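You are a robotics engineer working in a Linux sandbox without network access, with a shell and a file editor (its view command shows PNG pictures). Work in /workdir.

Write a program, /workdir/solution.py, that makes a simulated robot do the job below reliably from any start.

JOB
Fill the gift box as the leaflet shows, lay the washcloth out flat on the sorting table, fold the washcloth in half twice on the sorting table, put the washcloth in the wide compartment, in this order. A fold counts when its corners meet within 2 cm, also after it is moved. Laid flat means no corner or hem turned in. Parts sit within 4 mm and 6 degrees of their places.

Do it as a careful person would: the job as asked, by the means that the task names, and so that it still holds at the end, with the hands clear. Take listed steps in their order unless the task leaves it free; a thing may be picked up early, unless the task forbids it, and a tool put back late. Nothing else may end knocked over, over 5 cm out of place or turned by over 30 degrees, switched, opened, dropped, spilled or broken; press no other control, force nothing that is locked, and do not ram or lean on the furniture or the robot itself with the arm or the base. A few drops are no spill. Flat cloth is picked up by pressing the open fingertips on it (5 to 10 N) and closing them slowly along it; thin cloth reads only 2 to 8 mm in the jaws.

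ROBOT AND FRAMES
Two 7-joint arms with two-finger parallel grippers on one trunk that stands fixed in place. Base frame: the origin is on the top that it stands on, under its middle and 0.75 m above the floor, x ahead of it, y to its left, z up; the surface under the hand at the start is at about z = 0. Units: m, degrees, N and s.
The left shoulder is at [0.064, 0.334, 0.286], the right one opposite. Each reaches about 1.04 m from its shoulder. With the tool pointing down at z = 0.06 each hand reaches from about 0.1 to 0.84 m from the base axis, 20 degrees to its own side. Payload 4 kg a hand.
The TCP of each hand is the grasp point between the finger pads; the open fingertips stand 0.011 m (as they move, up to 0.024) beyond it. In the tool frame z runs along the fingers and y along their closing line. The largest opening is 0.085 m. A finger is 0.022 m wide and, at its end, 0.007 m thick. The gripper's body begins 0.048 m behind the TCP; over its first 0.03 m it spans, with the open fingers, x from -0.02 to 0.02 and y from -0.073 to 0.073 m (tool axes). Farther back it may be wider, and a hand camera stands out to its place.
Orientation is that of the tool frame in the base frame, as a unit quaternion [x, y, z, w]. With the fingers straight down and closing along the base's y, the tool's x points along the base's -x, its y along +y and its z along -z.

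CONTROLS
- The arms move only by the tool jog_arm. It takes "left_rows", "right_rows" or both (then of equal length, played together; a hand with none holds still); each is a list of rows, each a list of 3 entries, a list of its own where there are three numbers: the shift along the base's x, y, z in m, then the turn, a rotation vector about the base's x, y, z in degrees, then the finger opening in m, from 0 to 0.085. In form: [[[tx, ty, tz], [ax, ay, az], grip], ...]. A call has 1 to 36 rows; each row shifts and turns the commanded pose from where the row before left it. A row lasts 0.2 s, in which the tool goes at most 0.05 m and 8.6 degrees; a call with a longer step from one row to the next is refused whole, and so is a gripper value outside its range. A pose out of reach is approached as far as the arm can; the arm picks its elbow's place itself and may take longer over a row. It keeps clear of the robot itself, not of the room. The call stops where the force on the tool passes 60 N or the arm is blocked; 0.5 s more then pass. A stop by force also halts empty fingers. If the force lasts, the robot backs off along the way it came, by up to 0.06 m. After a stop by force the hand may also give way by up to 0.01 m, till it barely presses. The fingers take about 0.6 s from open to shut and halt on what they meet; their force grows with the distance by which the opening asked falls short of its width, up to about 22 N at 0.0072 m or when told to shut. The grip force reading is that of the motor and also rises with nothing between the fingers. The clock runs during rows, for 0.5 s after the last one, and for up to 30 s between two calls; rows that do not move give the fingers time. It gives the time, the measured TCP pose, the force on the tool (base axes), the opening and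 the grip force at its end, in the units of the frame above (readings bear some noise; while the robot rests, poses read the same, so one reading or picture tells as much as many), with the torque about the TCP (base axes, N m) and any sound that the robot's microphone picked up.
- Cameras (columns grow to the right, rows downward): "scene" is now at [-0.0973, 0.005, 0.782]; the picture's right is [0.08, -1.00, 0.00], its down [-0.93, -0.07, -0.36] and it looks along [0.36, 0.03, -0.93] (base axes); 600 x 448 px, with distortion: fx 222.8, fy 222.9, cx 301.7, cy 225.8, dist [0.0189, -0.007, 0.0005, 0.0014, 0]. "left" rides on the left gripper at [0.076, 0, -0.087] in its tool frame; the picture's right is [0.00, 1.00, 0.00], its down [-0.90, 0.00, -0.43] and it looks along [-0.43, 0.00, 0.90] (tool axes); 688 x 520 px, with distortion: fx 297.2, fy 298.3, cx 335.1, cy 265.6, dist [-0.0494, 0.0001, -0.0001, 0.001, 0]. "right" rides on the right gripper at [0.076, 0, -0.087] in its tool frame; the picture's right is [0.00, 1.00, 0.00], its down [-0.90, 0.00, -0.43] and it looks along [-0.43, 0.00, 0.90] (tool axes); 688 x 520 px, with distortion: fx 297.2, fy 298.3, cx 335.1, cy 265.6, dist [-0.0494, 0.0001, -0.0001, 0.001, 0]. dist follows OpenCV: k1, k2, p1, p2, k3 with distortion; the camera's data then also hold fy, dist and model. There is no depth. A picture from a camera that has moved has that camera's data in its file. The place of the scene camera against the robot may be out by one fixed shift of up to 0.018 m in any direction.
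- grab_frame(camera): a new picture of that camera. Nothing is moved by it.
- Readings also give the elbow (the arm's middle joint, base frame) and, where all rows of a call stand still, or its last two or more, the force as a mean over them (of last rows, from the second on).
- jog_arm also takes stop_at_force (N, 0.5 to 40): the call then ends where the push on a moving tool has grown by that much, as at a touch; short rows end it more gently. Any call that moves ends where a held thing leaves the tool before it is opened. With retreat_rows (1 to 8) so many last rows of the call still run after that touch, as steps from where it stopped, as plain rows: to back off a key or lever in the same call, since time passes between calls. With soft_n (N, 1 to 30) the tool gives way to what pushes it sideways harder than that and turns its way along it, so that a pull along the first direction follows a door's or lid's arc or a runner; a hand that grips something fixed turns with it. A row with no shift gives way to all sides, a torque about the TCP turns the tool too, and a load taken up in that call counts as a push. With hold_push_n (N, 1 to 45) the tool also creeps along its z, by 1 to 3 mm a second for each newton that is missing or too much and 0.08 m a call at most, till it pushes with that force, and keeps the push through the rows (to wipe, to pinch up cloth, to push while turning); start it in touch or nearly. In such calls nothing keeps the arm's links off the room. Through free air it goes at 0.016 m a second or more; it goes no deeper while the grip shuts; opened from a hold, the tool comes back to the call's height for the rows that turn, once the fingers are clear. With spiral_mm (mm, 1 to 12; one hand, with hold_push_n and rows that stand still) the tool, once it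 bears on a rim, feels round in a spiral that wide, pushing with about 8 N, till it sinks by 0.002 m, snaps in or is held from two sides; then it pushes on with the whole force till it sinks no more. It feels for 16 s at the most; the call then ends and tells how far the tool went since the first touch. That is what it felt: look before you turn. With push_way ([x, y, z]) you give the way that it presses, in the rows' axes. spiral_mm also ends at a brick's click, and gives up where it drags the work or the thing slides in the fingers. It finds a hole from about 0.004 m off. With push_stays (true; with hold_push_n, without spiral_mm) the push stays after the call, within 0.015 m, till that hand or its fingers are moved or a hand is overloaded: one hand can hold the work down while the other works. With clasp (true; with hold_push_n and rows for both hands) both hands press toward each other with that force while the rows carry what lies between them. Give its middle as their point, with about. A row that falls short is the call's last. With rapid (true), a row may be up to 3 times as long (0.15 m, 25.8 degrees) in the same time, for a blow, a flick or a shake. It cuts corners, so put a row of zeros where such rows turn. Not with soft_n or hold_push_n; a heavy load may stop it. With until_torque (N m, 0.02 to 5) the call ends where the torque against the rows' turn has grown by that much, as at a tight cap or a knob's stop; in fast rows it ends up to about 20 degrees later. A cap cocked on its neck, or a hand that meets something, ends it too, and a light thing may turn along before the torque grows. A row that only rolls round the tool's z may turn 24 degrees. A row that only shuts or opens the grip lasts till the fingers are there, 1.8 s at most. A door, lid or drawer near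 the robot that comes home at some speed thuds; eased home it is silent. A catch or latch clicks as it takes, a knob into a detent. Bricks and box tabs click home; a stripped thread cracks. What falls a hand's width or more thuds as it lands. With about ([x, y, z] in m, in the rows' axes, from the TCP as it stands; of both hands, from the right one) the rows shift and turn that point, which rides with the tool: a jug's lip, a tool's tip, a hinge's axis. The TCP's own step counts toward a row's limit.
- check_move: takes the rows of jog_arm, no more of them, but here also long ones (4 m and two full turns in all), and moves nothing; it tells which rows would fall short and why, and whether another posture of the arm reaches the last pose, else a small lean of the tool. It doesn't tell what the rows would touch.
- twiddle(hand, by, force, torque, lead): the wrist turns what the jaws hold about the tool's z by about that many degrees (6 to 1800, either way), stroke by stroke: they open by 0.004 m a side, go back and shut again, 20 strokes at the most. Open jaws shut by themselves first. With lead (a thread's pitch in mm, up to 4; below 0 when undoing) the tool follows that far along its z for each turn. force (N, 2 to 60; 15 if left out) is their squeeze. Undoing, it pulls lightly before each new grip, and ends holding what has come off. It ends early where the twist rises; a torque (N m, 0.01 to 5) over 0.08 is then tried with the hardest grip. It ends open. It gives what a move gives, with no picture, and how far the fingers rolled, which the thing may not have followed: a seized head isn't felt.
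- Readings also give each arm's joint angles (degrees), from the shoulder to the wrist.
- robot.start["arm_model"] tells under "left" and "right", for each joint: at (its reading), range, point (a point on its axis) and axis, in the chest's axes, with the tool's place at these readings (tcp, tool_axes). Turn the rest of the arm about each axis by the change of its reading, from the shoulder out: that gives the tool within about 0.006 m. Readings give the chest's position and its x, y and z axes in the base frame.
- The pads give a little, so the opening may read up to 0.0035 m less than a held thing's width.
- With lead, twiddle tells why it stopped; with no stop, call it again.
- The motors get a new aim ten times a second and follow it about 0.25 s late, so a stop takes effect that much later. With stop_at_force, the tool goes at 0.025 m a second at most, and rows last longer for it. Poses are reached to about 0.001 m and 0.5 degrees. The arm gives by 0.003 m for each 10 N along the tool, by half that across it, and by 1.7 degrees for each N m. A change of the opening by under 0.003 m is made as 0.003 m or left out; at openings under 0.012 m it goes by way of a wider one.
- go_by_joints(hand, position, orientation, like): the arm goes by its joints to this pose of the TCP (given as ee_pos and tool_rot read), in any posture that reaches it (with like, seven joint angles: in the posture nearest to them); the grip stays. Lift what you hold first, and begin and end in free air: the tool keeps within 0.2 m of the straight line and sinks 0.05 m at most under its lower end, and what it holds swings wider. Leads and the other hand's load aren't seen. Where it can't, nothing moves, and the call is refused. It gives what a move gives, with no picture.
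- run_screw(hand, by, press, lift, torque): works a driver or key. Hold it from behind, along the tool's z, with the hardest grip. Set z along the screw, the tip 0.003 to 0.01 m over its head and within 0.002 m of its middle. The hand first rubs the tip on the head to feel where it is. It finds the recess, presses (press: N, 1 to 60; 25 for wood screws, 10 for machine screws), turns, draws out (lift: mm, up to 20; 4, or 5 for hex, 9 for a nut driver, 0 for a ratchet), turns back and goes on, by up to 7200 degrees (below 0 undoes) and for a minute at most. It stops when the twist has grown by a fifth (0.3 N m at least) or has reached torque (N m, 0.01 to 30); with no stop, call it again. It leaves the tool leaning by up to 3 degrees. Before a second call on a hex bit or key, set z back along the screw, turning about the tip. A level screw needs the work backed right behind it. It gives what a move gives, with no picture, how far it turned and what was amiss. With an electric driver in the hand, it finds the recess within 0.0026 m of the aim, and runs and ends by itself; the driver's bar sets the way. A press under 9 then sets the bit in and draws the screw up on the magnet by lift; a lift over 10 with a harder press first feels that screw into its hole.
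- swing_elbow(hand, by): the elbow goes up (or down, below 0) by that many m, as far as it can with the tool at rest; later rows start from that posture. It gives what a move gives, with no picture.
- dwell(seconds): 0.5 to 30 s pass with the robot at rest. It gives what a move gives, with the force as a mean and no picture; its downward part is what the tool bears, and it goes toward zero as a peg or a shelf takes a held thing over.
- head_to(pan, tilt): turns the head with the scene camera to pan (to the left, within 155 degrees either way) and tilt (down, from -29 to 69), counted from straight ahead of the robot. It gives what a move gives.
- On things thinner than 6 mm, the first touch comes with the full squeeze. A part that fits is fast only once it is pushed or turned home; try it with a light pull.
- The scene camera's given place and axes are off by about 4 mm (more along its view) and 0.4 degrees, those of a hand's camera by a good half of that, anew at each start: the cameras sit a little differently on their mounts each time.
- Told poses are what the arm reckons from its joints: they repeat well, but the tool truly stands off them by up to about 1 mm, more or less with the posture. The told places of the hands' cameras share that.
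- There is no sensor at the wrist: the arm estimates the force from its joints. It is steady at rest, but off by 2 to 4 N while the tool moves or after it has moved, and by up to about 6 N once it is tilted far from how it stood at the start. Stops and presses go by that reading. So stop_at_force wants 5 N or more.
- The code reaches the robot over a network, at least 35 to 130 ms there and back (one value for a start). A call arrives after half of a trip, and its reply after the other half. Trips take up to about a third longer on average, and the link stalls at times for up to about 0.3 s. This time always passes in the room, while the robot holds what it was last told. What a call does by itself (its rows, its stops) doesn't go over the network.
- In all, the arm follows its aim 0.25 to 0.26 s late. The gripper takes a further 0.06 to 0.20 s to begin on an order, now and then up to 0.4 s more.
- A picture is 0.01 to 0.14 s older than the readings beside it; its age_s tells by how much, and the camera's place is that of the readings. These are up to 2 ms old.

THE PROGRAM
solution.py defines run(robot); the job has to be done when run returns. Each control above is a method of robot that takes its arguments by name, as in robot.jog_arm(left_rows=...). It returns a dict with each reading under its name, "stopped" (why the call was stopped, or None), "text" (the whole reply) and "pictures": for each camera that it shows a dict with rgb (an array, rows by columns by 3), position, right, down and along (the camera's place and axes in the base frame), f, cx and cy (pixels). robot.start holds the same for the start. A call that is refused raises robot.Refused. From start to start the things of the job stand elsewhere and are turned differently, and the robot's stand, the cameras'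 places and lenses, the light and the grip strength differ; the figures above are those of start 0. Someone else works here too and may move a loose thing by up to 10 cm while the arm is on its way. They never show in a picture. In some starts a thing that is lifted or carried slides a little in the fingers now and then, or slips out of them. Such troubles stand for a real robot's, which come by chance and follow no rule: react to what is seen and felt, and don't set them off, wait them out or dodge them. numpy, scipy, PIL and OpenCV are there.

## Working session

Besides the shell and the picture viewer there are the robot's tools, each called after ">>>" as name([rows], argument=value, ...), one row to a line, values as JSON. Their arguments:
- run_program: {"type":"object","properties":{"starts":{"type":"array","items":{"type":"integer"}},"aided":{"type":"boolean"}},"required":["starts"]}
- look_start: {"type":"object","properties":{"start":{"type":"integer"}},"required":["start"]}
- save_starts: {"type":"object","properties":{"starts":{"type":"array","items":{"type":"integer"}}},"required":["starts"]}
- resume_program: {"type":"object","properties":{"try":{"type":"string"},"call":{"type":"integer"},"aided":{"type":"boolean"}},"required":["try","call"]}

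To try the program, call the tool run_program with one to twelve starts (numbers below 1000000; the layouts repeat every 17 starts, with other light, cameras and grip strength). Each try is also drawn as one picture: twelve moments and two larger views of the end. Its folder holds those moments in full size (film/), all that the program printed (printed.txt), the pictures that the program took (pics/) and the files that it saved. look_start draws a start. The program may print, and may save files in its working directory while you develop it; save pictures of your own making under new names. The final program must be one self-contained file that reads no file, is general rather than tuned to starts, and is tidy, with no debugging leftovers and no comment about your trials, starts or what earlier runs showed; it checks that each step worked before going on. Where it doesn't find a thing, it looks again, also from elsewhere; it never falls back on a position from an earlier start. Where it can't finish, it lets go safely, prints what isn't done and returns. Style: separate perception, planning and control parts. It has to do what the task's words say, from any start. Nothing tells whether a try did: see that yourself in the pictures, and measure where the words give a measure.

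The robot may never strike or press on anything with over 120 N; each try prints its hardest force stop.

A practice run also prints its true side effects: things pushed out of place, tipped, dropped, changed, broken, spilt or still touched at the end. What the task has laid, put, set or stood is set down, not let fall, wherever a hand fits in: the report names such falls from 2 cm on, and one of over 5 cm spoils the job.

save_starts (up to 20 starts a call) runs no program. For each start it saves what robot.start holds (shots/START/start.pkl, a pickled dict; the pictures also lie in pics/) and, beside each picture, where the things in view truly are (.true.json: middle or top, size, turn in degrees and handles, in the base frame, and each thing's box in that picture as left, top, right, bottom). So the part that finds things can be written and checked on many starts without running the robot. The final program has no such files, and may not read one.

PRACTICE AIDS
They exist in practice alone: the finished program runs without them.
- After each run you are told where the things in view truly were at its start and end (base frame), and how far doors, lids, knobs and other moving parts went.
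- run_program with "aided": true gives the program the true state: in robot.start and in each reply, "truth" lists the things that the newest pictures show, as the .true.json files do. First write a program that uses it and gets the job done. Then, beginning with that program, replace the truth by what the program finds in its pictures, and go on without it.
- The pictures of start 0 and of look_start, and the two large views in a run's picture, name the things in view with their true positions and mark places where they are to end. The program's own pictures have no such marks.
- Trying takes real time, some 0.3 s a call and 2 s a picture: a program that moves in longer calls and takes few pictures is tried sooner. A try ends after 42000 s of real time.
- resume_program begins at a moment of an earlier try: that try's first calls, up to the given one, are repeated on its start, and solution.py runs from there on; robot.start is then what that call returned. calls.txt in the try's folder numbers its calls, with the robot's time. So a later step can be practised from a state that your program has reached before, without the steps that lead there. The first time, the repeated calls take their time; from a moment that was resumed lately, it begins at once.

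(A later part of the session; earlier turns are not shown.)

```bash
cd /workdir; cat src/p_cloth_job.py; cat dev/run_box.py dev/run_flat.py tmp/e7.py; cat dev/build.py dev/sub.py
```

```text
# ======================================================================================
# The job: the washcloth
# ======================================================================================

class ClothWork(Worker):

    HELD = 0.0013

    def holds(self, hand):
        return self.arms.grip[hand] == 0 and self.arms.opening(hand) > self.HELD

    def check_held(self, *hands):
        if not all(self.holds(hand) for hand in hands):
            raise Failed("the cloth slipped out of the fingers")

    def survey(self, hand, target, height=0.38, yaws=(45, 225, 135, 90, 180, 270)):
        """The cloth's whole outline, looked for at `target` first and then elsewhere."""
        for attempt in range(4):
            pose = plan_view(self.room, hand, at_height(target, 0), height, yaws)
            outline = find_cloth(self.look_from(hand, pose), self.room)
            log_outline(self.arms, hand, outline) #DBG
            if outline is not None and (outline.whole or attempt > 1):
                return outline
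            if outline is None:
                outline = find_cloth(self.arms.look("scene"), self.room, on_hand=False)
            if outline is not None:
                target = outline.centre
            height, yaws = height + 0.03, yaws[1:] + yaws[:1]
        raise Failed("the washcloth is not in sight")

    def pinch(self, hand, pinch, corner=True):
        """Take the rim; a last look from close above corrects the aim at a corner."""
        arms = self.arms
        above = pinch.pose(pinch.opening, 0.075)
        outline = find_cloth(self.look_from(hand, above), self.room)
        log_outline(self.arms, hand, outline) #DBG
        if outline is None or min(span(p, pinch.point) for p in outline.points) > 0.02:
            raise Failed("the cloth is no longer where it was seen")
        seen = outline.corner_near(pinch.point, 0.015) if corner else None
        if seen is not None:
            pinch = replace(pinch, point=seen.point)
        arms.go(hand, pinch.pose(pinch.opening, 0.022))
        if not arms.probe({hand: pinch.pose(pinch.opening, -0.008)}):
            raise Failed("the fingers did not meet the table")
        z = arms.pose(hand).tip[2] #DBG
        openings = [*np.linspace(pinch.opening, 0.38 * pinch.opening, 4), 0.0, 0.0]
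        arms.press(hand, [pinch.pose(opening) for opening in openings], pinch.force)
        print("  pinched", hand, "z %.4f" % z, "op", arms.opening(hand), "gf", arms.reading[hand + "_grip_force"], "lean", np.round(pinch.lean), true_gap(arms.pose(hand).tip)) #DBG
        self.check_held(hand)
        return pinch

    def let_go(self, *hands, opening=0.025):
        """Open the hands where they are and lift them off."""
        poses = {hand: self.arms.pose(hand).opened(opening) for hand in hands}
        self.arms.move({hand: [pose, pose, pose.raised(max(0.0, 0.1 - pose.p[2]))]
                        for hand, pose in poses.items()})

    def give_up_hold(self):
        """Lower what the hands still hold onto the table, as far as they can, and let go."""
        paths = {}
        for hand in filter(self.holds, HANDS):
            pose = self.arms.pose(hand)
            tip = self.spread.at(SIDE[hand] * 0.085, 0.03, 0.04)
            low = plan_pose(self.room, hand, tip, pose.yaw, grips=(0.025,))
            if low is not None and pose.p[2] > 0.08:
                low = low.opened(0.0)
                paths[hand] = [low.raised(pose.p[2] - low.p[2]), low]
        with suppress(Stopped):
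            if paths:
                self.arms.move(paths, step=0.03)
        for hand in HANDS:
            with suppress(Stopped):
                self.let_go(hand)

    def first_pinch(self, outline, tried):
        """A pinch for the left hand at the most corner-like place of a crumpled cloth."""
        def promise(corner):
            return (min(corner.flaw, 2.5) - 15 * span(corner.point, outline.centre)
                    + 3 * sum(span(corner.point, point) < 0.02 for point in tried))

        places = [(corner.point, corner.inward) for corner in sorted(outline.corners, key=promise)]
        for index in range(0, len(outline.points), 15):
            middle, way = outline.line(index, -0.015, 0.015)
            places.append((middle, bearing(way) + 90))
        for point, inward in places:
            pinch = plan_pinch(self.room, "left", point, inward, lambda pinch: 0 < pinch.yaw < 200)
            if pinch and self.arms.can_follow({"left": [pinch.pose(pinch.opening, 0.1),
                                                        pinch.pose(pinch.opening)]}):
                tried.append(point)
                return pinch
        raise Failed("the cloth lies where no hand gets at it")

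    def outline_at(self, hand, target, height, yaws):
        pose = plan_view(self.room, hand, at_height(target, 0), height, yaws)
        outline = find_cloth(self.look_from(hand, pose), self.room)
        log_outline(self.arms, hand, outline) #DBG
        if outline is None or not outline.corners:
            raise Failed("no corner of the cloth is in sight")
        return outline

    def trail(self, pinch):
        """Hang the cloth from the left hand and draw it out; returns the corner at its far end."""
        arms, way = self.arms, self.lane[1]
        self.park("right")
        self.pinch("left", pinch)
        poses = plan_trail(self.room, self.lane)
        start = arms.pose("left")
        lift = start.blend(poses[0], 0.4)
        arms.go("left", start.raised(0.04), lift.raised(0.3 - lift.p[2]), poses[0], step=0.035)
        arms.wait(0.6)
        arms.go("left", *poses[1:], step=0.03)
        self.check_held("left")
        held = arms.pose("left").tip
        outline = self.outline_at("right", held + unit(way) * 0.28, 0.25, [way + 90, way + 270])
        end = max(outline.corners, key=lambda corner: span(corner.point, held) - 0.01 * corner.flaw)
        print(" trail length %.3f" % span(end.point, held), "held", true_gap(held), "end", true_gap(end.point), "flaw %.1f" % end.flaw) #DBG
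        return end

    def take_diagonal(self, pinch):
        """End with two opposite corners in the hands: what hangs lowest is always a corner."""
        for attempt in range(4):
            end = self.trail(pinch)
            length = span(end.point, self.arms.pose("left").tip)
            pinch = plan_pinch(self.room, "right", end.point, end.inward,
                               lambda pinch: pinch.yaw < 200)
            if pinch and end.flaw < 2 and length > (0.28 if attempt else 0.315):
                return self.pinch("right", pinch)
            self.let_go("left")
            pinch = plan_pinch(self.room, "left", end.point, end.inward,
                               lambda pinch: 0 < pinch.yaw < 200)
            if pinch is None:
                break
        raise Failed("no two opposite corners came free")

    def draw_out_hem(self, pinch):
        """Get both ends of a hem into the hands; returns the yaws that may leave it untwisted."""
        arms, spread = self.arms, self.spread
        pinch = self.take_diagonal(pinch)
        right_yaw = pinch.yaw + wrap(spread.yaw + 180 - pinch.inward)
        paths = plan_drape(self.room, spread, max(right_yaw, 65))
        self.lift({hand: paths[hand][:2] for hand in HANDS})
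        arms.move({hand: paths[hand][2:] for hand in HANDS}, step=0.025)
        self.let_go("right")
        self.check_held("left")
        held = arms.pose("left").tip
        outline = self.outline_at("right", spread.at(0.015, 0.05), 0.22, [spread.yaw + 180])
        for corner in sorted(outline.corners, key=lambda corner: 0.015 * corner.flaw
                             - spread.to_local(corner.point)[1]):
            length = span(corner.point, held)
            print("   apex", ab(corner.point), "len %.3f ang %.0f flaw %.1f" % (length, corner.angle, corner.flaw), true_gap(corner.point)) #DBG
            if corner.flaw < 2 and 0.16 < length < CLOTH_SIDE and spread.to_local(corner.point)[1] > 0:
                plan = plan_hem_pinch(self.room, "right", corner, held, spread)
                if plan:
                    self.pinch("right", plan[0])
                    return {"left": [spread.yaw + 180, spread.yaw], "right": [plan[1]]}
        raise Failed("no side corner landed in the open")

    def take_free_hem(self, outline):
        """Take both ends of a hem that lies open on the leaflet's side, if there is one."""
        for right, left in free_hems(outline):
            if abs(wrap(bearing(right.point - left.point) - self.spread.yaw)) > 50:
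                continue
            plans = {"left": plan_hem_pinch(self.room, "left", left, right.point, self.spread),
                     "right": plan_hem_pinch(self.room, "right", right, left.point, self.spread)}
            if all(plans.values()):
                for hand, (pinch, _) in plans.items():
                    self.pinch(hand, pinch)
                return {hand: [square] for hand, (_, square) in plans.items()}
        return None

    def lift(self, paths):
        """Raise the cloth in both hands onto `paths` without pulling it taut on the way."""
        ways = {}
        for hand, path in paths.items():
            part_way = self.arms.pose(hand).blend(path[0], 0.3)
            ways[hand] = [part_way.raised(0.15 - part_way.p[2])] + path
        self.arms.move(ways, step=0.03)
        self.check_held(*HANDS)

    def feel_hem(self, choices):
        """The yaws at which the hem is longest, as a twist shortens it, and its length."""
        arms, slack, felt = self.arms, HEM_IN_HAND - 0.04, []
        for yaws in itertools.product(choices["left"], choices["right"]):
            squares = dict(zip(HANDS, yaws))
            paths = {hand: [pose] for hand, pose in plan_stretch(self.spread, squares, slack).items()}
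            if felt:
                arms.move(paths)
            else:
                self.lift(paths)
            arms.probe(plan_stretch(self.spread, squares, HEM_IN_HAND + 0.04), force=6.0)
            self.check_held(*HANDS)
            felt.append((arms.tips_apart(), squares))
            print(" felt %.4f" % felt[-1][0], squares, bool(arms.reading["stopped"])) #DBG
            arms.move({hand: [pose] for hand, pose in plan_stretch(self.spread, squares, slack).items()})
        length, squares = max(felt, key=lambda pair: pair[0])
        if abs(length - HEM_IN_HAND) > 0.03:
            raise Failed("the hands do not hold the ends of one hem")
        arms.move({hand: [pose] for hand, pose in plan_stretch(self.spread, squares, slack).items()})
        return squares, length

    def lay_flat(self, choices):
        squares, length = self.feel_hem(choices)
        paths = plan_lay(self.room, self.spread, squares, min(length - 0.008, HEM_IN_HAND))
        self.arms.move({hand: paths[hand][:2] for hand in HANDS}, step=0.025)
        self.arms.wait(0.6)
        self.arms.move({hand: paths[hand][2:] for hand in HANDS}, step=0.022)
        self.check_held(*HANDS)
        self.let_go(*HANDS)

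    def make_room(self):
        poses = plan_nudge(self.room)
        if poses:
            self.travel("left", poses[0])
            self.arms.go("left", poses[1], poses[1].blend(poses[0], 0.4).raised(0.03), step=0.012)
            self.survey("left", LANE); true_leaflet(self.room) #DBG
        self.lane, self.spread = plan_lane(self.room), plan_spread(self.room)
        self.strip = plan_strip(self.room, self.spread)
        print("lane", ab(self.lane[0]), self.lane[1], "spread", ab(self.spread.origin), self.spread.yaw + 45) #DBG

    def flatten(self):
        tried = []
        for _ in range(10):
            try:
                self.park("right")
                outline = self.survey("left", self.spread.origin)
                corners = flat_corners(outline)
                print("survey t", self.arms.reading["t"], "area %.2f" % (outline.area / CLOTH_SIDE ** 2), "flat", corners is not None, true_cloth()) #DBG
                if corners:
                    return outline
                self.lay_flat(self.take_free_hem(outline)
                              or self.draw_out_hem(self.first_pinch(outline, tried)))
            except Failed as trouble:
                print("Flattening starts over:", trouble)
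                self.give_up_hold()
        raise Failed("the washcloth did not come to lie flat")

    def lower_corner(self, hand, expected):
        """The corner on the table near `expected`, seen by a hand that holds the cloth up."""
        for camera in (hand, OTHER[hand]):
            outline = find_cloth(self.arms.look(camera), self.room)
            log_outline(self.arms, camera, outline) #DBG
            near = [corner for corner in outline.corners if corner.flaw < 2
                    and span(corner.point, expected) < 0.06] if outline else []
            if near:
                corner = min(near, key=lambda corner: span(corner.point, expected))
                print("   lower", hand, ab(corner.point), "expected", ab(expected), "flaw %.1f" % corner.flaw, true_gap(corner.point)) #DBG
                return corner
        raise Failed("the corner to fold onto is not in sight")

    def fold_first(self, outline, inset=(0.014, 0.021), z=0.016, ahead=-0.010):
        """Both hands take the far hem, draw the cloth away from the robot and fold it toward it."""
        arms, room, strip, half = self.arms, self.room, self.strip, CLOTH_SIDE / 2
        cloth, _ = cloth_frame(outline, self.spread.yaw)
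        far = {hand: outline.corner_near(cloth.at(side * half, half), 0.04)
               for hand, side in SIDE.items()}
        plans = {hand: plan_hem_pinch(room, hand, far[hand], far[OTHER[hand]].point, cloth, False)
                 for hand in HANDS}
        if not all(plans.values()):
            raise Failed("the far corners are out of reach")
        for hand, (pinch, _) in plans.items():
            self.pinch(hand, pinch)
        width, hem = HEM_IN_HAND - 0.008, strip.to_local(cloth.at(0, half))[1]
        squares = {hand: square + strip.yaw - cloth.yaw for hand, (_, square) in plans.items()}
        arms.move({hand: plan_way(room, hand, [
            (cloth.at(side * (width - 0.008) / 2, half - 0.017, 0.03), plans[hand][1] - 35 * side),
            (strip.at(side * (width - 0.004) / 2, hem - 0.012, 0.055), squares[hand] - 25 * side),
            (strip.at(side * width / 2, 0.172, 0.14), squares[hand] + 15 * side)])
            for hand, side in SIDE.items()}, step=0.02)
        self.check_held(*HANDS)
        lower = {hand: self.lower_corner(hand, strip.at(side * half, 0)).point
                 for hand, side in SIDE.items()}
        hem = Frame(at_height((lower["left"] + lower["right"]) / 2, 0),
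                    bearing(lower["right"] - lower["left"]))
        arms.move({hand: plan_fold_over(room, hand, hem.at(side * (half - inset[0]) + ahead, inset[1], z),
                                        hem.yaw + 90, (hem.yaw + 180 + 15 * side,
                                                       hem.yaw + 180 + 45 * side))
                   for hand, side in SIDE.items()}, step=0.02)
        self.check_held(*HANDS)
        print("  tips", [ab(arms.pose(h).tip) for h in HANDS]) #DBG
        self.let_go(*HANDS)

    def fold_second(self, outline, lean=10.0, inset=0.041, z=0.026, aside=0.045):
        """The left hand takes the end near the box, draws the cloth on and folds it back."""
        arms, room, half = self.arms, self.room, CLOTH_SIDE / 2
        strip = open_side(outline, self.strip.yaw)
        pinch = self.pinch("left", end_pinch(strip, aside, lean), corner=False)
        arms.go("left", *plan_way(room, "left", [
            (strip.at(half - 0.025, aside, 0.05), pinch.yaw),
            (strip.at(half + 0.015, aside, 0.135), pinch.yaw)], pinch.lean), step=0.02)
        self.check_held("left")
        lower = self.lower_corner("left", strip.at(-0.04, 0))
        edge = Frame(at_height(lower.point, 0), lower.inward - 45)
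        print("  edge yaw", edge.yaw, strip.yaw) #DBG
        arms.go("left", *plan_fold_over(room, "left", edge.at(inset, aside, z), edge.yaw,
                                        (pinch.yaw, edge.yaw + 90)), step=0.02)
        self.check_held("left")
        print("  tip", ab(arms.pose("left").tip)) #DBG
        self.let_go("left", opening=0.03)


def run(robot):
    arms, room = Arms(robot), Room()
    survey, box = Survey(arms, room), BoxWork(arms, room)
    try:
        survey.rise()
        survey.find_leaflet()
        survey.park("left")
        survey.find_box()
        box.look_around(0)
        survey.adjust_left_camera()
        rows = survey.read_leaflet(); print(rows)
        survey.park("left")
        box.fill(plan_parts(rows))
    except Failed as e:
        print('FAILED', e)
    print('end', arms.reading['t'])


def run(robot):
    arms = Arms(robot); room = true_room(robot); w = ClothWork(arms, room)
    try:
        arms.go('left', arms.pose('left').raised(0.36 - arms.pose('left').p[2]))
        w.make_room()
        w.flatten()
    except Failed as e:
        print('FAILED', e)

def setup(robot, leaf=([0.411, -0.028, 0], -39), box=(0.528, -0.065)):
    arms = Arms(robot); room = Room(); note_truth(robot.start)
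    room.leaflet = Frame(np.array(leaf[0]) - unit(leaf[1] + 90) * 0.0965, leaf[1]); room.box = Frame(P(*box), -45)
    w = ClothWork(arms, room); w.lane, w.spread = plan_lane(room), plan_spread(room); w.strip = plan_strip(room, w.spread)
    return arms, room, w
def view(w, target=None, height=0.25):
    w.park('right'); o = w.survey('left', w.strip.at(0, 0.06) if target is None else target, height, (45, 225, 135))
    print('  rect', np.round(cloth_frame(o, w.spread.yaw)[1], 4), [ab(c.point)[:2] for c in o.corners], fold_report()); return o
def snap(arms, what):
    arms.look('left'); print(what, arms.reading['t'], ab(arms.pose('left').tip), 'op', arms.opening('left'), 'F', arms.force('left'), true_cloth())
def run(robot):
    arms, room, w = setup(robot)
    try:
        o = view(w, w.strip.at(0.05, 0.06), 0.24)
        pad, sides = cloth_frame(o, w.strip.yaw)
        pad = Frame(P(0.272, 0.022), -45 - 5)
        pinch = Pinch(pad.at(-0.068, -0.015), pad.yaw, pad.yaw + 90, unit(pad.yaw) * 20, 0.035, 0.05)
        print('clear', room.clearance(pinch.pose(0.05, 0.005)), in_reach('left', pinch.pose(0.05)))
        poses = plan_stow(room, pad, pinch)
        print([(ab(q.tip), np.round(q.lean).tolist()) for q in poses], arms.can_follow({'left': poses}))
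        arms.go('left', *plan_route(room, arms.pose('left'), pinch.pose(0.05, 0.05)))
        arms.probe({'left': pinch.pose(0.05, -0.005)}); snap(arms, 'touch')
        arms.press('left', [pinch.pose(g) for g in [*np.linspace(0.05, 0.022, 5), 0, 0]], 8); snap(arms, 'shut')
        for k in (0, 2, 4, 5, 7):
            pass
        arms.go('left', *poses[:1], step=0.02); snap(arms, 'lift')
        arms.go('left', *poses[1:3], step=0.02); snap(arms, 'up')
        arms.go('left', *poses[3:5], step=0.025); snap(arms, 'in')
        arms.go('left', *poses[5:], step=0.015); snap(arms, 'down')
        w.let_go('left', opening=0.04); snap(arms, 'free')
        w.travel('left', plan_view(room, 'left', room.box.at(0, 0.05), 0.22, (45, 135, 225))); snap(arms, 'view'); print(fold_report())
    except Failed as e: print('FAILED', e)
"""build.py [final | runfile]: join src/*.py into solution.py"""
import sys,glob,re
mode=sys.argv[1] if len(sys.argv)>1 else 'dev'
out=''
for f in sorted(glob.glob('/workdir/src/*.py')):
    n=f.split('/')[-1]
    if n.startswith('y_') and mode=='final': continue
    if n.startswith('z_') and mode not in('final','dev'): continue
    out+=open(f).read()
if mode=='final': out=''.join(l for l in out.splitlines(True) if '#DBG' not in l)
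elif mode=='-': out+=sys.stdin.read()
elif mode!='dev': out+=open(mode).read()
open(sys.argv[2] if len(sys.argv)>2 else '/workdir/solution.py','w').write(out.rstrip('\n')+'\n')
compile(out,'solution.py','exec')
def sub(f,a,b):
    f='/workdir/src/'+f; s=open(f).read(); assert s.count(a)==1,(f,s.count(a),a); open(f,'w').write(s.replace(a,b))
def cut(f,a,b,new=''):
    f='/workdir/src/'+f; s=open(f).read(); i=s.index(a); j=s.index(b,i) if b else len(s); open(f,'w').write(s[:i]+new+s[j:])
```

```bash
cd /workdir; cat runs/043_start3/log.txt | cut -c1-200 | head -130; cat dev/data.py dev/mont.py
```

```text
[5] box [0.478, -0.115, 0.0] -45.13537185659271 0.9974683544303797 [-0.0023176  -0.0020836   0.003278   -0.00037926 -0.001738    0.00618536]
[8] [['pink', 'yellow', 'green'], ['purple', 'orange', 'blue']]
[8] long strip t 35.6
[9]   rough [-0.7, 0.2, 0.0] y0.2 t0/0.0@45 28
[10]   fine [-0.7, -1.2, 0.0] y0.1 t0/0.0@45 26
[10]   grasp long strip Grasp(along=0.0, depth=0.01446909588943928, lean=8, width=0.003) yaws 135 135 room 0.0120 0.0238
[11]   gripped 0.0029 [0.8 1.4 0. ] Grasp(along=np.float64(-0.0002276542212722347), depth=np.float64(0.014837384782241156), lean=8.219843219861204, width=0.003)
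[12]   lifted [-0.1, -0.3, 0.5] y-0.5 t0/0.0@-90 op 0.0029
[13]   box [ 0.3 -0.1  0. ] -0.02 70
[13]   above [-1.1, 0.2, 0.2] y-0.4 t0/0.2@43 op 0.0029
[14]   entered [-1.1, -0.1, 1.0] y-0.4 t0/0.2@83 op 0.0029
[14]   seated 0.0006 [ 0.8  0.2 -0.1]  []
[15]   down [-0.9, -0.7, 0.4] y0.0 t0/0.2@36 op 0.0029
[16]   placed [-1.7, -1.5, -0.0] y0.2 t0/0.0@45
[16] short strip t 55.3
[17]   rough [-1.8, 0.5, 0.0] y0.2 t0/0.0@45 20
[18]   fine [-0.7, -0.4, 0.0] y0.3 t0/0.0@45 20
[18]   grasp short strip Grasp(along=-0.02, depth=0.010835812809355201, lean=28, width=0.003) yaws 135 45 room 0.0070 0.0082
[19]   gripped 0.0029 [1.7 2.3 0.6] Grasp(along=np.float64(-0.02011375474507795), depth=np.float64(0.010341071446199342), lean=28.179375138112036, width=0.003)
[20]   lifted [0.5, -0.3, 0.4] y0.3 t0/0.2@101 op 0.0029
[21]   box [-1.1 -0.1  0. ] -0.26 86
[21]   above [-0.1, -0.4, 0.4] y0.3 t1/0.5@-9 op 0.0029
[22]   entered [-0.3, -0.6, 0.5] y-0.5 t0/0.2@-41 op 0.0029
[22]   seated 0.0166 [0.2 0.8 1.1] stopped in row 2 (right hand): the force on the tool changed []
[23]   stuck [-0.1, -1.0, 0.3] y-0.5 t0/0.3@-67 op 0.0029
[23]    feel ['t: 95.3', 'the right tool went since the first touch: [0.001, -0.0042, -0.0008]']
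[23]   felt -0.0014
[24]   down [-0.1, -1.5, 1.3] y0.0 t1/0.5@-20 op 0.0029
[25]   placed [2.2, -3.0, -0.0] y1.4 t0/0.0@45
[25] short strip t 97.1
[26]   rough [-1.0, 0.7, 0.0] y-0.2 t0/0.0@45 20
[27]   fine [-0.6, -0.5, 0.0] y-0.2 t0/0.0@45 20
[27]   grasp short strip Grasp(along=0.026, depth=0.01446909588943928, lean=-8, width=0.003) yaws 135 225 room 0.0120 0.0114
[28]   gripped 0.0029 [-0.5  0.5  0.3] Grasp(along=np.float64(0.025930664738364848), depth=np.float64(0.013846299129982531), lean=-8.070032088786084, width=0.003)
[29]   lifted [-0.1, -0.3, -0.2] y-0.2 t0/0.0@101 op 0.0029
[30]   box [-1.5 -1.4  0. ] 1.21 70
[30]   above [-0.1, -0.2, 0.5] y-0.3 t0/0.3@81 op 0.0029
[31]   entered [-0.4, 0.1, 0.6] y-0.3 t0/0.1@184 op 0.0029
[31]   seated -0.0001 [1.2 1.8 0.3]  []
[32]   down [-0.3, 0.1, 0.1] y-0.3 t0/0.1@184 op 0.0029
[33]   placed [0.5, 0.3, -0.0] y0.2 t0/0.0@45
[33] pink jar t 122.5
[34]   lid [-1.0, -0.4, -0.6] y0.0 t0/2.1@-127 23
[35]   lid [0.1, -2.1, 0.8] y0.0 t0/3.1@-85 45
[35]   grasp pink jar Grasp(along=0.0, depth=0.012237778423417644, lean=-20, width=0.037) yaws 271 271 room 0.0120 0.0110
[36]   gripped 0.0376 [1.3 1.1 0.7] Grasp(along=np.float64(0.0002611651269674431), depth=np.float64(0.011931771370372796), lean=-20.124246534144994, width=0.037)
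[37]   lifted [0.0, 0.1, 0.2] y0.0 t0/0.1@46 op 0.0376
[38]   box [-0.5 -0.   0. ] 0.04 77
[38]   above [0.1, -0.4, -0.2] y0.0 t0/0.1@55 op 0.0376
[39]   entered [-0.0, 0.0, 0.5] y0.0 t0/0.1@46 op 0.0376
[39]   seated -0.0005 [ 0.3  0.6 -0.1]  []
[40]   down [0.0, -0.3, 1.0] y0.0 t0/0.1@46 op 0.0376
[41]   placed [-0.8, -0.0, 0.5] y0.0 t0/0.0@45
[41] yellow jar t 148.2
[42]   lid [-3.8, 5.6, -3.5] y0.0 t16/9.9@-121 20
[43]   lid [-1.5, -0.5, -1.0] y0.0 t16/16.5@-93 44
[43]   grasp yellow jar Grasp(along=0.0, depth=0.01446909588943928, lean=-8, width=0.037) yaws 272 271 room 0.0120 0.0081
[44]   gripped 0.0381 [-0.8  0.7  1.3] Grasp(along=np.float64(0.00010015607506831977), depth=np.float64(0.014693454911868905), lean=-8.03016052491475, width=0.037)
[45]   lifted [-0.5, -0.5, -1.0] y0.0 t2/0.3@112 op 0.0381
[46]   box [0.3 0.4 0. ] -0.03 85
[46]   above [-0.5, -0.2, -1.1] y0.0 t2/0.1@48 op 0.0381
[47]   entered [-0.8, -1.0, -1.3] y0.0 t2/0.1@82 op 0.0381
[47]   seated 0.0014 [-0.8  1.2  1.1] stopped in row 3 (right hand): the force on the tool changed []
[48]   down [-0.4, -0.7, -0.9] y0.0 t2/0.1@82 op 0.0381
[49]   placed [-0.9, -0.7, 0.5] y0.0 t0/0.0@45
[49] green jar t 177.9
[50]   lid [-2.8, 0.8, -1.6] y0.0 t0/4.6@190 23
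[51]   lid [-1.2, -0.8, 0.1] y0.0 t0/2.7@-132 45
[51]   grasp green jar Grasp(along=0.0, depth=0.016, lean=0, width=0.037) yaws -14 -29 room 0.0120 0.0057
[52]   gripped 0.0376 [1.2 0.  0.7] Grasp(along=np.float64(-5.925881913017075e-05), depth=np.float64(0.01600603805454974), lean=-0.35535230530499967, width=0.037)
[53]   lifted [0.2, -0.0, -0.3] y0.0 t0/0.1@-59 op 0.0376
[54]   box [0.5 0.1 0. ] 0.12 78
[54]   above [0.3, -0.8, -0.5] y0.0 t0/0.2@24 op 0.0376
[55]   entered [0.2, -0.9, -0.7] y0.0 t0/0.3@26 op 0.0376
[55]   seated 0.0003 [0.1 1.4 0.9] stopped in row 3 (right hand): the force on the tool changed []
[56]   down [0.4, -0.1, 0.2] y0.0 t0/0.2@24 op 0.0376
[57]   placed [-0.8, 0.8, 0.5] y0.0 t0/0.0@45
[57] purple jar t 204.9
[58]   lid [-3.5, 1.4, -2.9] y0.0 t0/4.0@200 23
[59]   lid [-0.6, -2.9, 0.3] y0.0 t0/6.1@-82 35
[59]   grasp purple jar Grasp(along=0.0, depth=0.01296798908601301, lean=-16, width=0.037) yaws 271 271 room 0.0120 0.0057
[60]   gripped 0.0384 [0.  1.  0.1] Grasp(along=np.float64(-0.00023004246416894345), depth=np.float64(0.012840728753502813), lean=-16.035161398400973, width=0.037)
[61]   lifted [0.4, -2.7, 0.2] y0.0 t6/0.3@20 op 0.0384
[62]   box [-0.6 -0.4  0. ] -0.11 75
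[62]   above [0.1, -2.1, 0.2] y0.0 t6/0.2@52 op 0.0384
[63]   entered [-0.4, -2.5, 0.6] y0.0 t6/0.3@31 op 0.0384
[63]   seated 0.0431 [1.5 1.5 1.3] stopped in row 1 (right hand): the force on the tool changed []
[64]   stuck [0.3, -3.0, 0.4] y0.0 t7/0.3@50 op 0.0384
[64]    feel ['t: 235.9', 'the right tool went since the first touch: [0.0024, 0.0007, -0.0438]', 'stopped in row 3 (right hand): it sank and bears again, or is held from two sides; the commanded pose
[64]   felt -0.0008
[65]   down [1.0, -3.6, 0.1] y0.0 t2/7.6@-57 op 0.0384
[66]   placed [-0.2, 3.7, -0.5] y0.0 t0/0.0@45
[66] orange jar t 237.9
[67]   lid [-3.1, -3.6, 1.5] y0.0 t0/8.1@-133 21
[68]   lid [-1.9, 2.0, -0.6] y0.0 t0/5.7@129 38
[70]   lid [-0.3, -0.7, 1.9] y0.0 t0/1.3@77 22
[71]   lid [-1.9, 1.5, -0.9] y0.0 t0/4.5@140 37
[71]   grasp orange jar Grasp(along=0.0, depth=0.01446909588943928, lean=-8, width=0.037) yaws 271 271 room 0.0120 0.0057
[72]   gripped 0.0376 [1.4 1.7 2.9] Grasp(along=np.float64(-0.001022062230453485), depth=np.float64(0.013607924509740563), lean=-8.03161831371529, width=0.037)
[73]   lifted [-0.6, 0.0, -1.2] y0.0 t0/0.1@-134 op 0.0376
[74]   box [0.1 0.  0. ] -0.02 72
[74]   above [-0.3, 0.5, -0.2] y0.0 t0/0.1@-79 op 0.0376
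[75]   entered [-0.4, -0.0, -0.7] y0.0 t0/0.1@7 op 0.0376
[75]   seated 0.0007 [1.7 2.2 1.2] stopped in row 3 (right hand): the force on the tool changed []
[76]   down [-0.9, 0.0, -0.2] y0.0 t0/0.1@7 op 0.0376
[77]   placed [-1.2, -0.1, -0.5] y0.0 t0/0.0@45
[77] blue jar t 275.0
[78]   lid [-2.1, 0.9, -2.1] y0.0 t0/2.6@201 22
[79]   lid [-1.9, -1.0, -0.0] y0.0 t0/3.5@223 45
[79]   grasp blue jar Grasp(along=0.0, depth=0.016, lean=0, width=0.037) yaws 1 1 room 0.0120 0.0057
[80]   gripped 0.0376 [0.7 1.9 0.5] Grasp(along=np.float64(0.0004623185513279937), depth=np.float64(0.01582914796084433), lean=-0.22917057490223355, width=0.037)
[81]   lifted [0.0, -0.5, -0.8] y0.0 t0/0.0@-44 op 0.0376
[82]   box [0.5 0.1 0. ] 0.10 57
[82]   above [-0.2, 0.6, 0.3] y0.0 t0/0.1@136 op 0.0376
[83]   entered [0.5, -0.3, -0.2] y0.0 t0/0.0@-44 op 0.0376
[83]   seated 0.0003 [0.5 1.2 0.8] stopped in row 3 (right hand): the force on the tool changed []
[84]   down [-0.2, -0.0, 0.2] y0.0 t0/0.0@-44 op 0.0376
[85]   placed [0.3, -0.0, -0.5] y0.0 t0/0.0@45
[85] end 301.4
import sys,subprocess,pickle,glob,os
sys.path.insert(0,'/workdir/dev'); os.chdir('/workdir')
subprocess.run('echo "" | python3 dev/build.py - tmp/lib.py',shell=True)
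exec(open('/workdir/tmp/lib.py').read())
def load(run,n):
    p=pickle.load(open(f'/workdir/runs/{run}/v{n:03d}.pkl','rb')); p['rgb']=cv2.imread(f'/workdir/runs/{run}/v{n:03d}.png')[:,:,::-1].copy()
    v=View(p); T={}
    for t in p['truth'] or []: T.setdefault(t['name'],[]).append(t)
    v.T=T; v.meta=p; return v
RUNS=['039_start%d'%s for s in (0,3,27,48,67,77)]
def show(v,pts=(),gain=1.6,col=(0,255,0)):
    im=cv2.convertScaleAbs(v.rgb[:,:,::-1].copy(),alpha=gain)
    for q in v.project(np.reshape(pts,(-1,3))): cv2.circle(im,tuple((q*16).astype(int).tolist()),12,col,-1,cv2.LINE_AA,4)
    return im
from mont import mont
def calibrated(r):
    V={n:load(r,n) for n in range(1,12)}
    g=fit_box([V[n] for n in (1,2,3,4)],spot_box(V[1],(0.38,-0.5)).frame,mount_free=True)
    l=fit_box([V[11]],g.frame,NO_PLAY,True)
    V={n:load(r,n) for n in range(1,12)}
    V={n:v.remounted(g.mount if n<9 else l.mount) for n,v in V.items()}
    cr,cl=white_of(V[2],g.frame),white_of(V[11],g.frame)
    for n,v in V.items(): v.cast=cr if n<9 else cl
    return V,g.frame
np.set_printoptions(precision=1,suppress=True,linewidth=200)
def seen(run,n):
    v=load(run,n); v.cast=v.meta['cast']; w=v.remounted(v.meta['mount']); return w
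def gray(a,lo,hi): return cv2.cvtColor((np.clip((a-lo)/(hi-lo),0,1)*255).astype(np.uint8),cv2.COLOR_GRAY2BGR)
import sys, cv2, numpy as np
def mont(files, out, cols=3, scale=1.0, labels=None):
    ims=[cv2.imread(f) if isinstance(f,str) else f for f in files]
    h=max(i.shape[0] for i in ims); w=max(i.shape[1] for i in ims)
    rows=(len(ims)+cols-1)//cols
    M=np.zeros((rows*h,cols*w,3),np.uint8)
    for k,i in enumerate(ims):
        i=i.copy()
        lab=labels[k] if labels else (files[k][-40:] if isinstance(files[k],str) else str(k))
        cv2.putText(i,lab,(4,14),cv2.FONT_HERSHEY_SIMPLEX,0.45,(0,255,255),1)
        M[k//cols*h:k//cols*h+i.shape[0],k%cols*w:k%cols*w+i.shape[1]]=i
    if scale!=1: M=cv2.resize(M,None,fx=scale,fy=scale,interpolation=cv2.INTER_AREA if scale<1 else cv2.INTER_CUBIC)
    cv2.imwrite(out,M)
if __name__=='__main__':
    mont(sys.argv[4:],sys.argv[1],int(sys.argv[2]),float(sys.argv[3]))
```

```bash
cd /workdir; R=runs/043_start3; python3 dev/mont.py tmp/m.jpg 4 0.55 $R/v011.png $R/v012.png $R/v013.png $R/v016.png $R/v020.png $R/v021.png $R/v029.png $R/v033.png $R/v036.png $R/v037.png $R/v038.png $R/v041.png $R/v052.png $R/v053.png $R/v054.png $R/v085.png
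```

```text
(no output)
```

View /workdir/tmp/m.jpg

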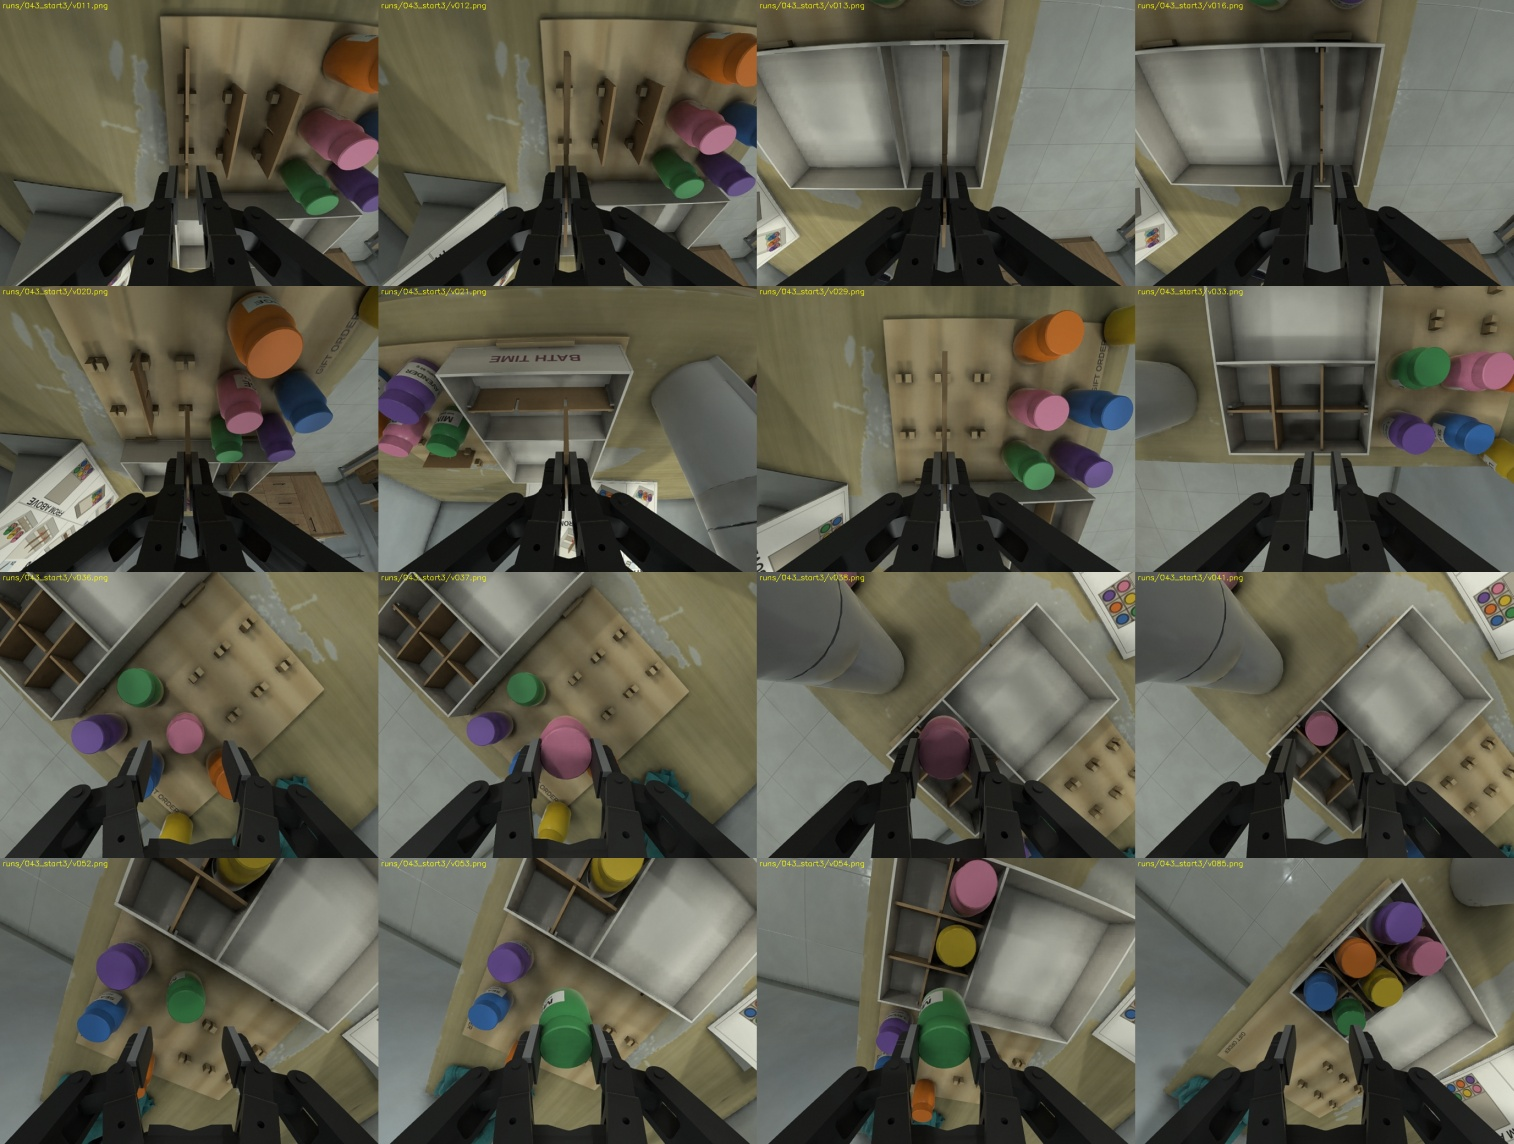

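```bash
cd /workdir; for r in runs/03[4-8]_*; do echo == $r; grep -h "gap3d\|rect" $r/log.txt $r/printed.txt 2>/dev/null | cut -c1-330; done; cat runs/043_start0/printed.txt | tail -5; ls runs/043_start0 | grep -v "^[vh][0-9]"
```

```text
== runs/034_start0
== runs/034_start3
== runs/035_start0
[7]   rect [0.2832 0.1461] ('gap3d 0.023 xy 0.021 top 0.018', [[0.131, -0.036, 0.013], [0.124, -0.016, 0.005], [0.39, -0.003, 0.003], [0.389, -0.007, 0.012]])
== runs/036_start0
[6]   rect [0.2865 0.1428] [[0.378, -0.021], [0.377, 0.114], [0.092, 0.091], [0.106, -0.047]] ('gap3d 0.023 xy 0.013 top 0.025', [[0.117, -0.044, 0.025], [0.107, -0.035, 0.006], [0.373, -0.023, 0.003], [0.369, -0.021, 0.011]])
[9]   rect [0.1591 0.151 ] [[0.344, -0.06], [0.351, 0.082], [0.205, 0.1], [0.186, -0.039]] ('gap3d 0.029 xy 0.024 top 0.035', [[0.212, -0.048, 0.008], [0.212, -0.035, 0.003], [0.205, -0.047, 0.028], [0.189, -0.042, 0.014]])
== runs/037_start0
[1]   rect [0.1581 0.1488] [[0.343, -0.059], [0.35, 0.081], [0.205, 0.099], [0.186, -0.04]] ('gap3d 0.029 xy 0.024 top 0.035', [[0.212, -0.048, 0.008], [0.212, -0.035, 0.003], [0.205, -0.047, 0.028], [0.189, -0.042, 0.014]])
[9] ('gap3d 0.031 xy 0.024 top 0.056', [[0.459, -0.078, 0.019], [0.464, -0.085, 0.015], [0.457, -0.083, 0.036], [0.445, -0.07, 0.035]])
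== runs/038_start0
[9]   rect [0.2866 0.14  ] [[0.375, -0.019], [0.368, 0.117], [0.084, 0.087], [0.097, -0.047]] ('gap3d 0.016 xy 0.011 top 0.020', [[0.103, -0.046, 0.017], [0.105, -0.045, 0.007], [0.371, -0.02, 0.003], [0.36, -0.022, 0.014]])
[12]   rect [0.1562 0.1454] [[0.33, -0.063], [0.338, 0.077], [0.194, 0.097], [0.175, -0.045]] ('gap3d 0.027 xy 0.022 top 0.036', [[0.199, -0.045, 0.008], [0.202, -0.042, 0.003], [0.193, -0.045, 0.028], [0.18, -0.044, 0.014]])
calls.txt
film
film.png
log.txt
pics
printed.txt
solution.py
```

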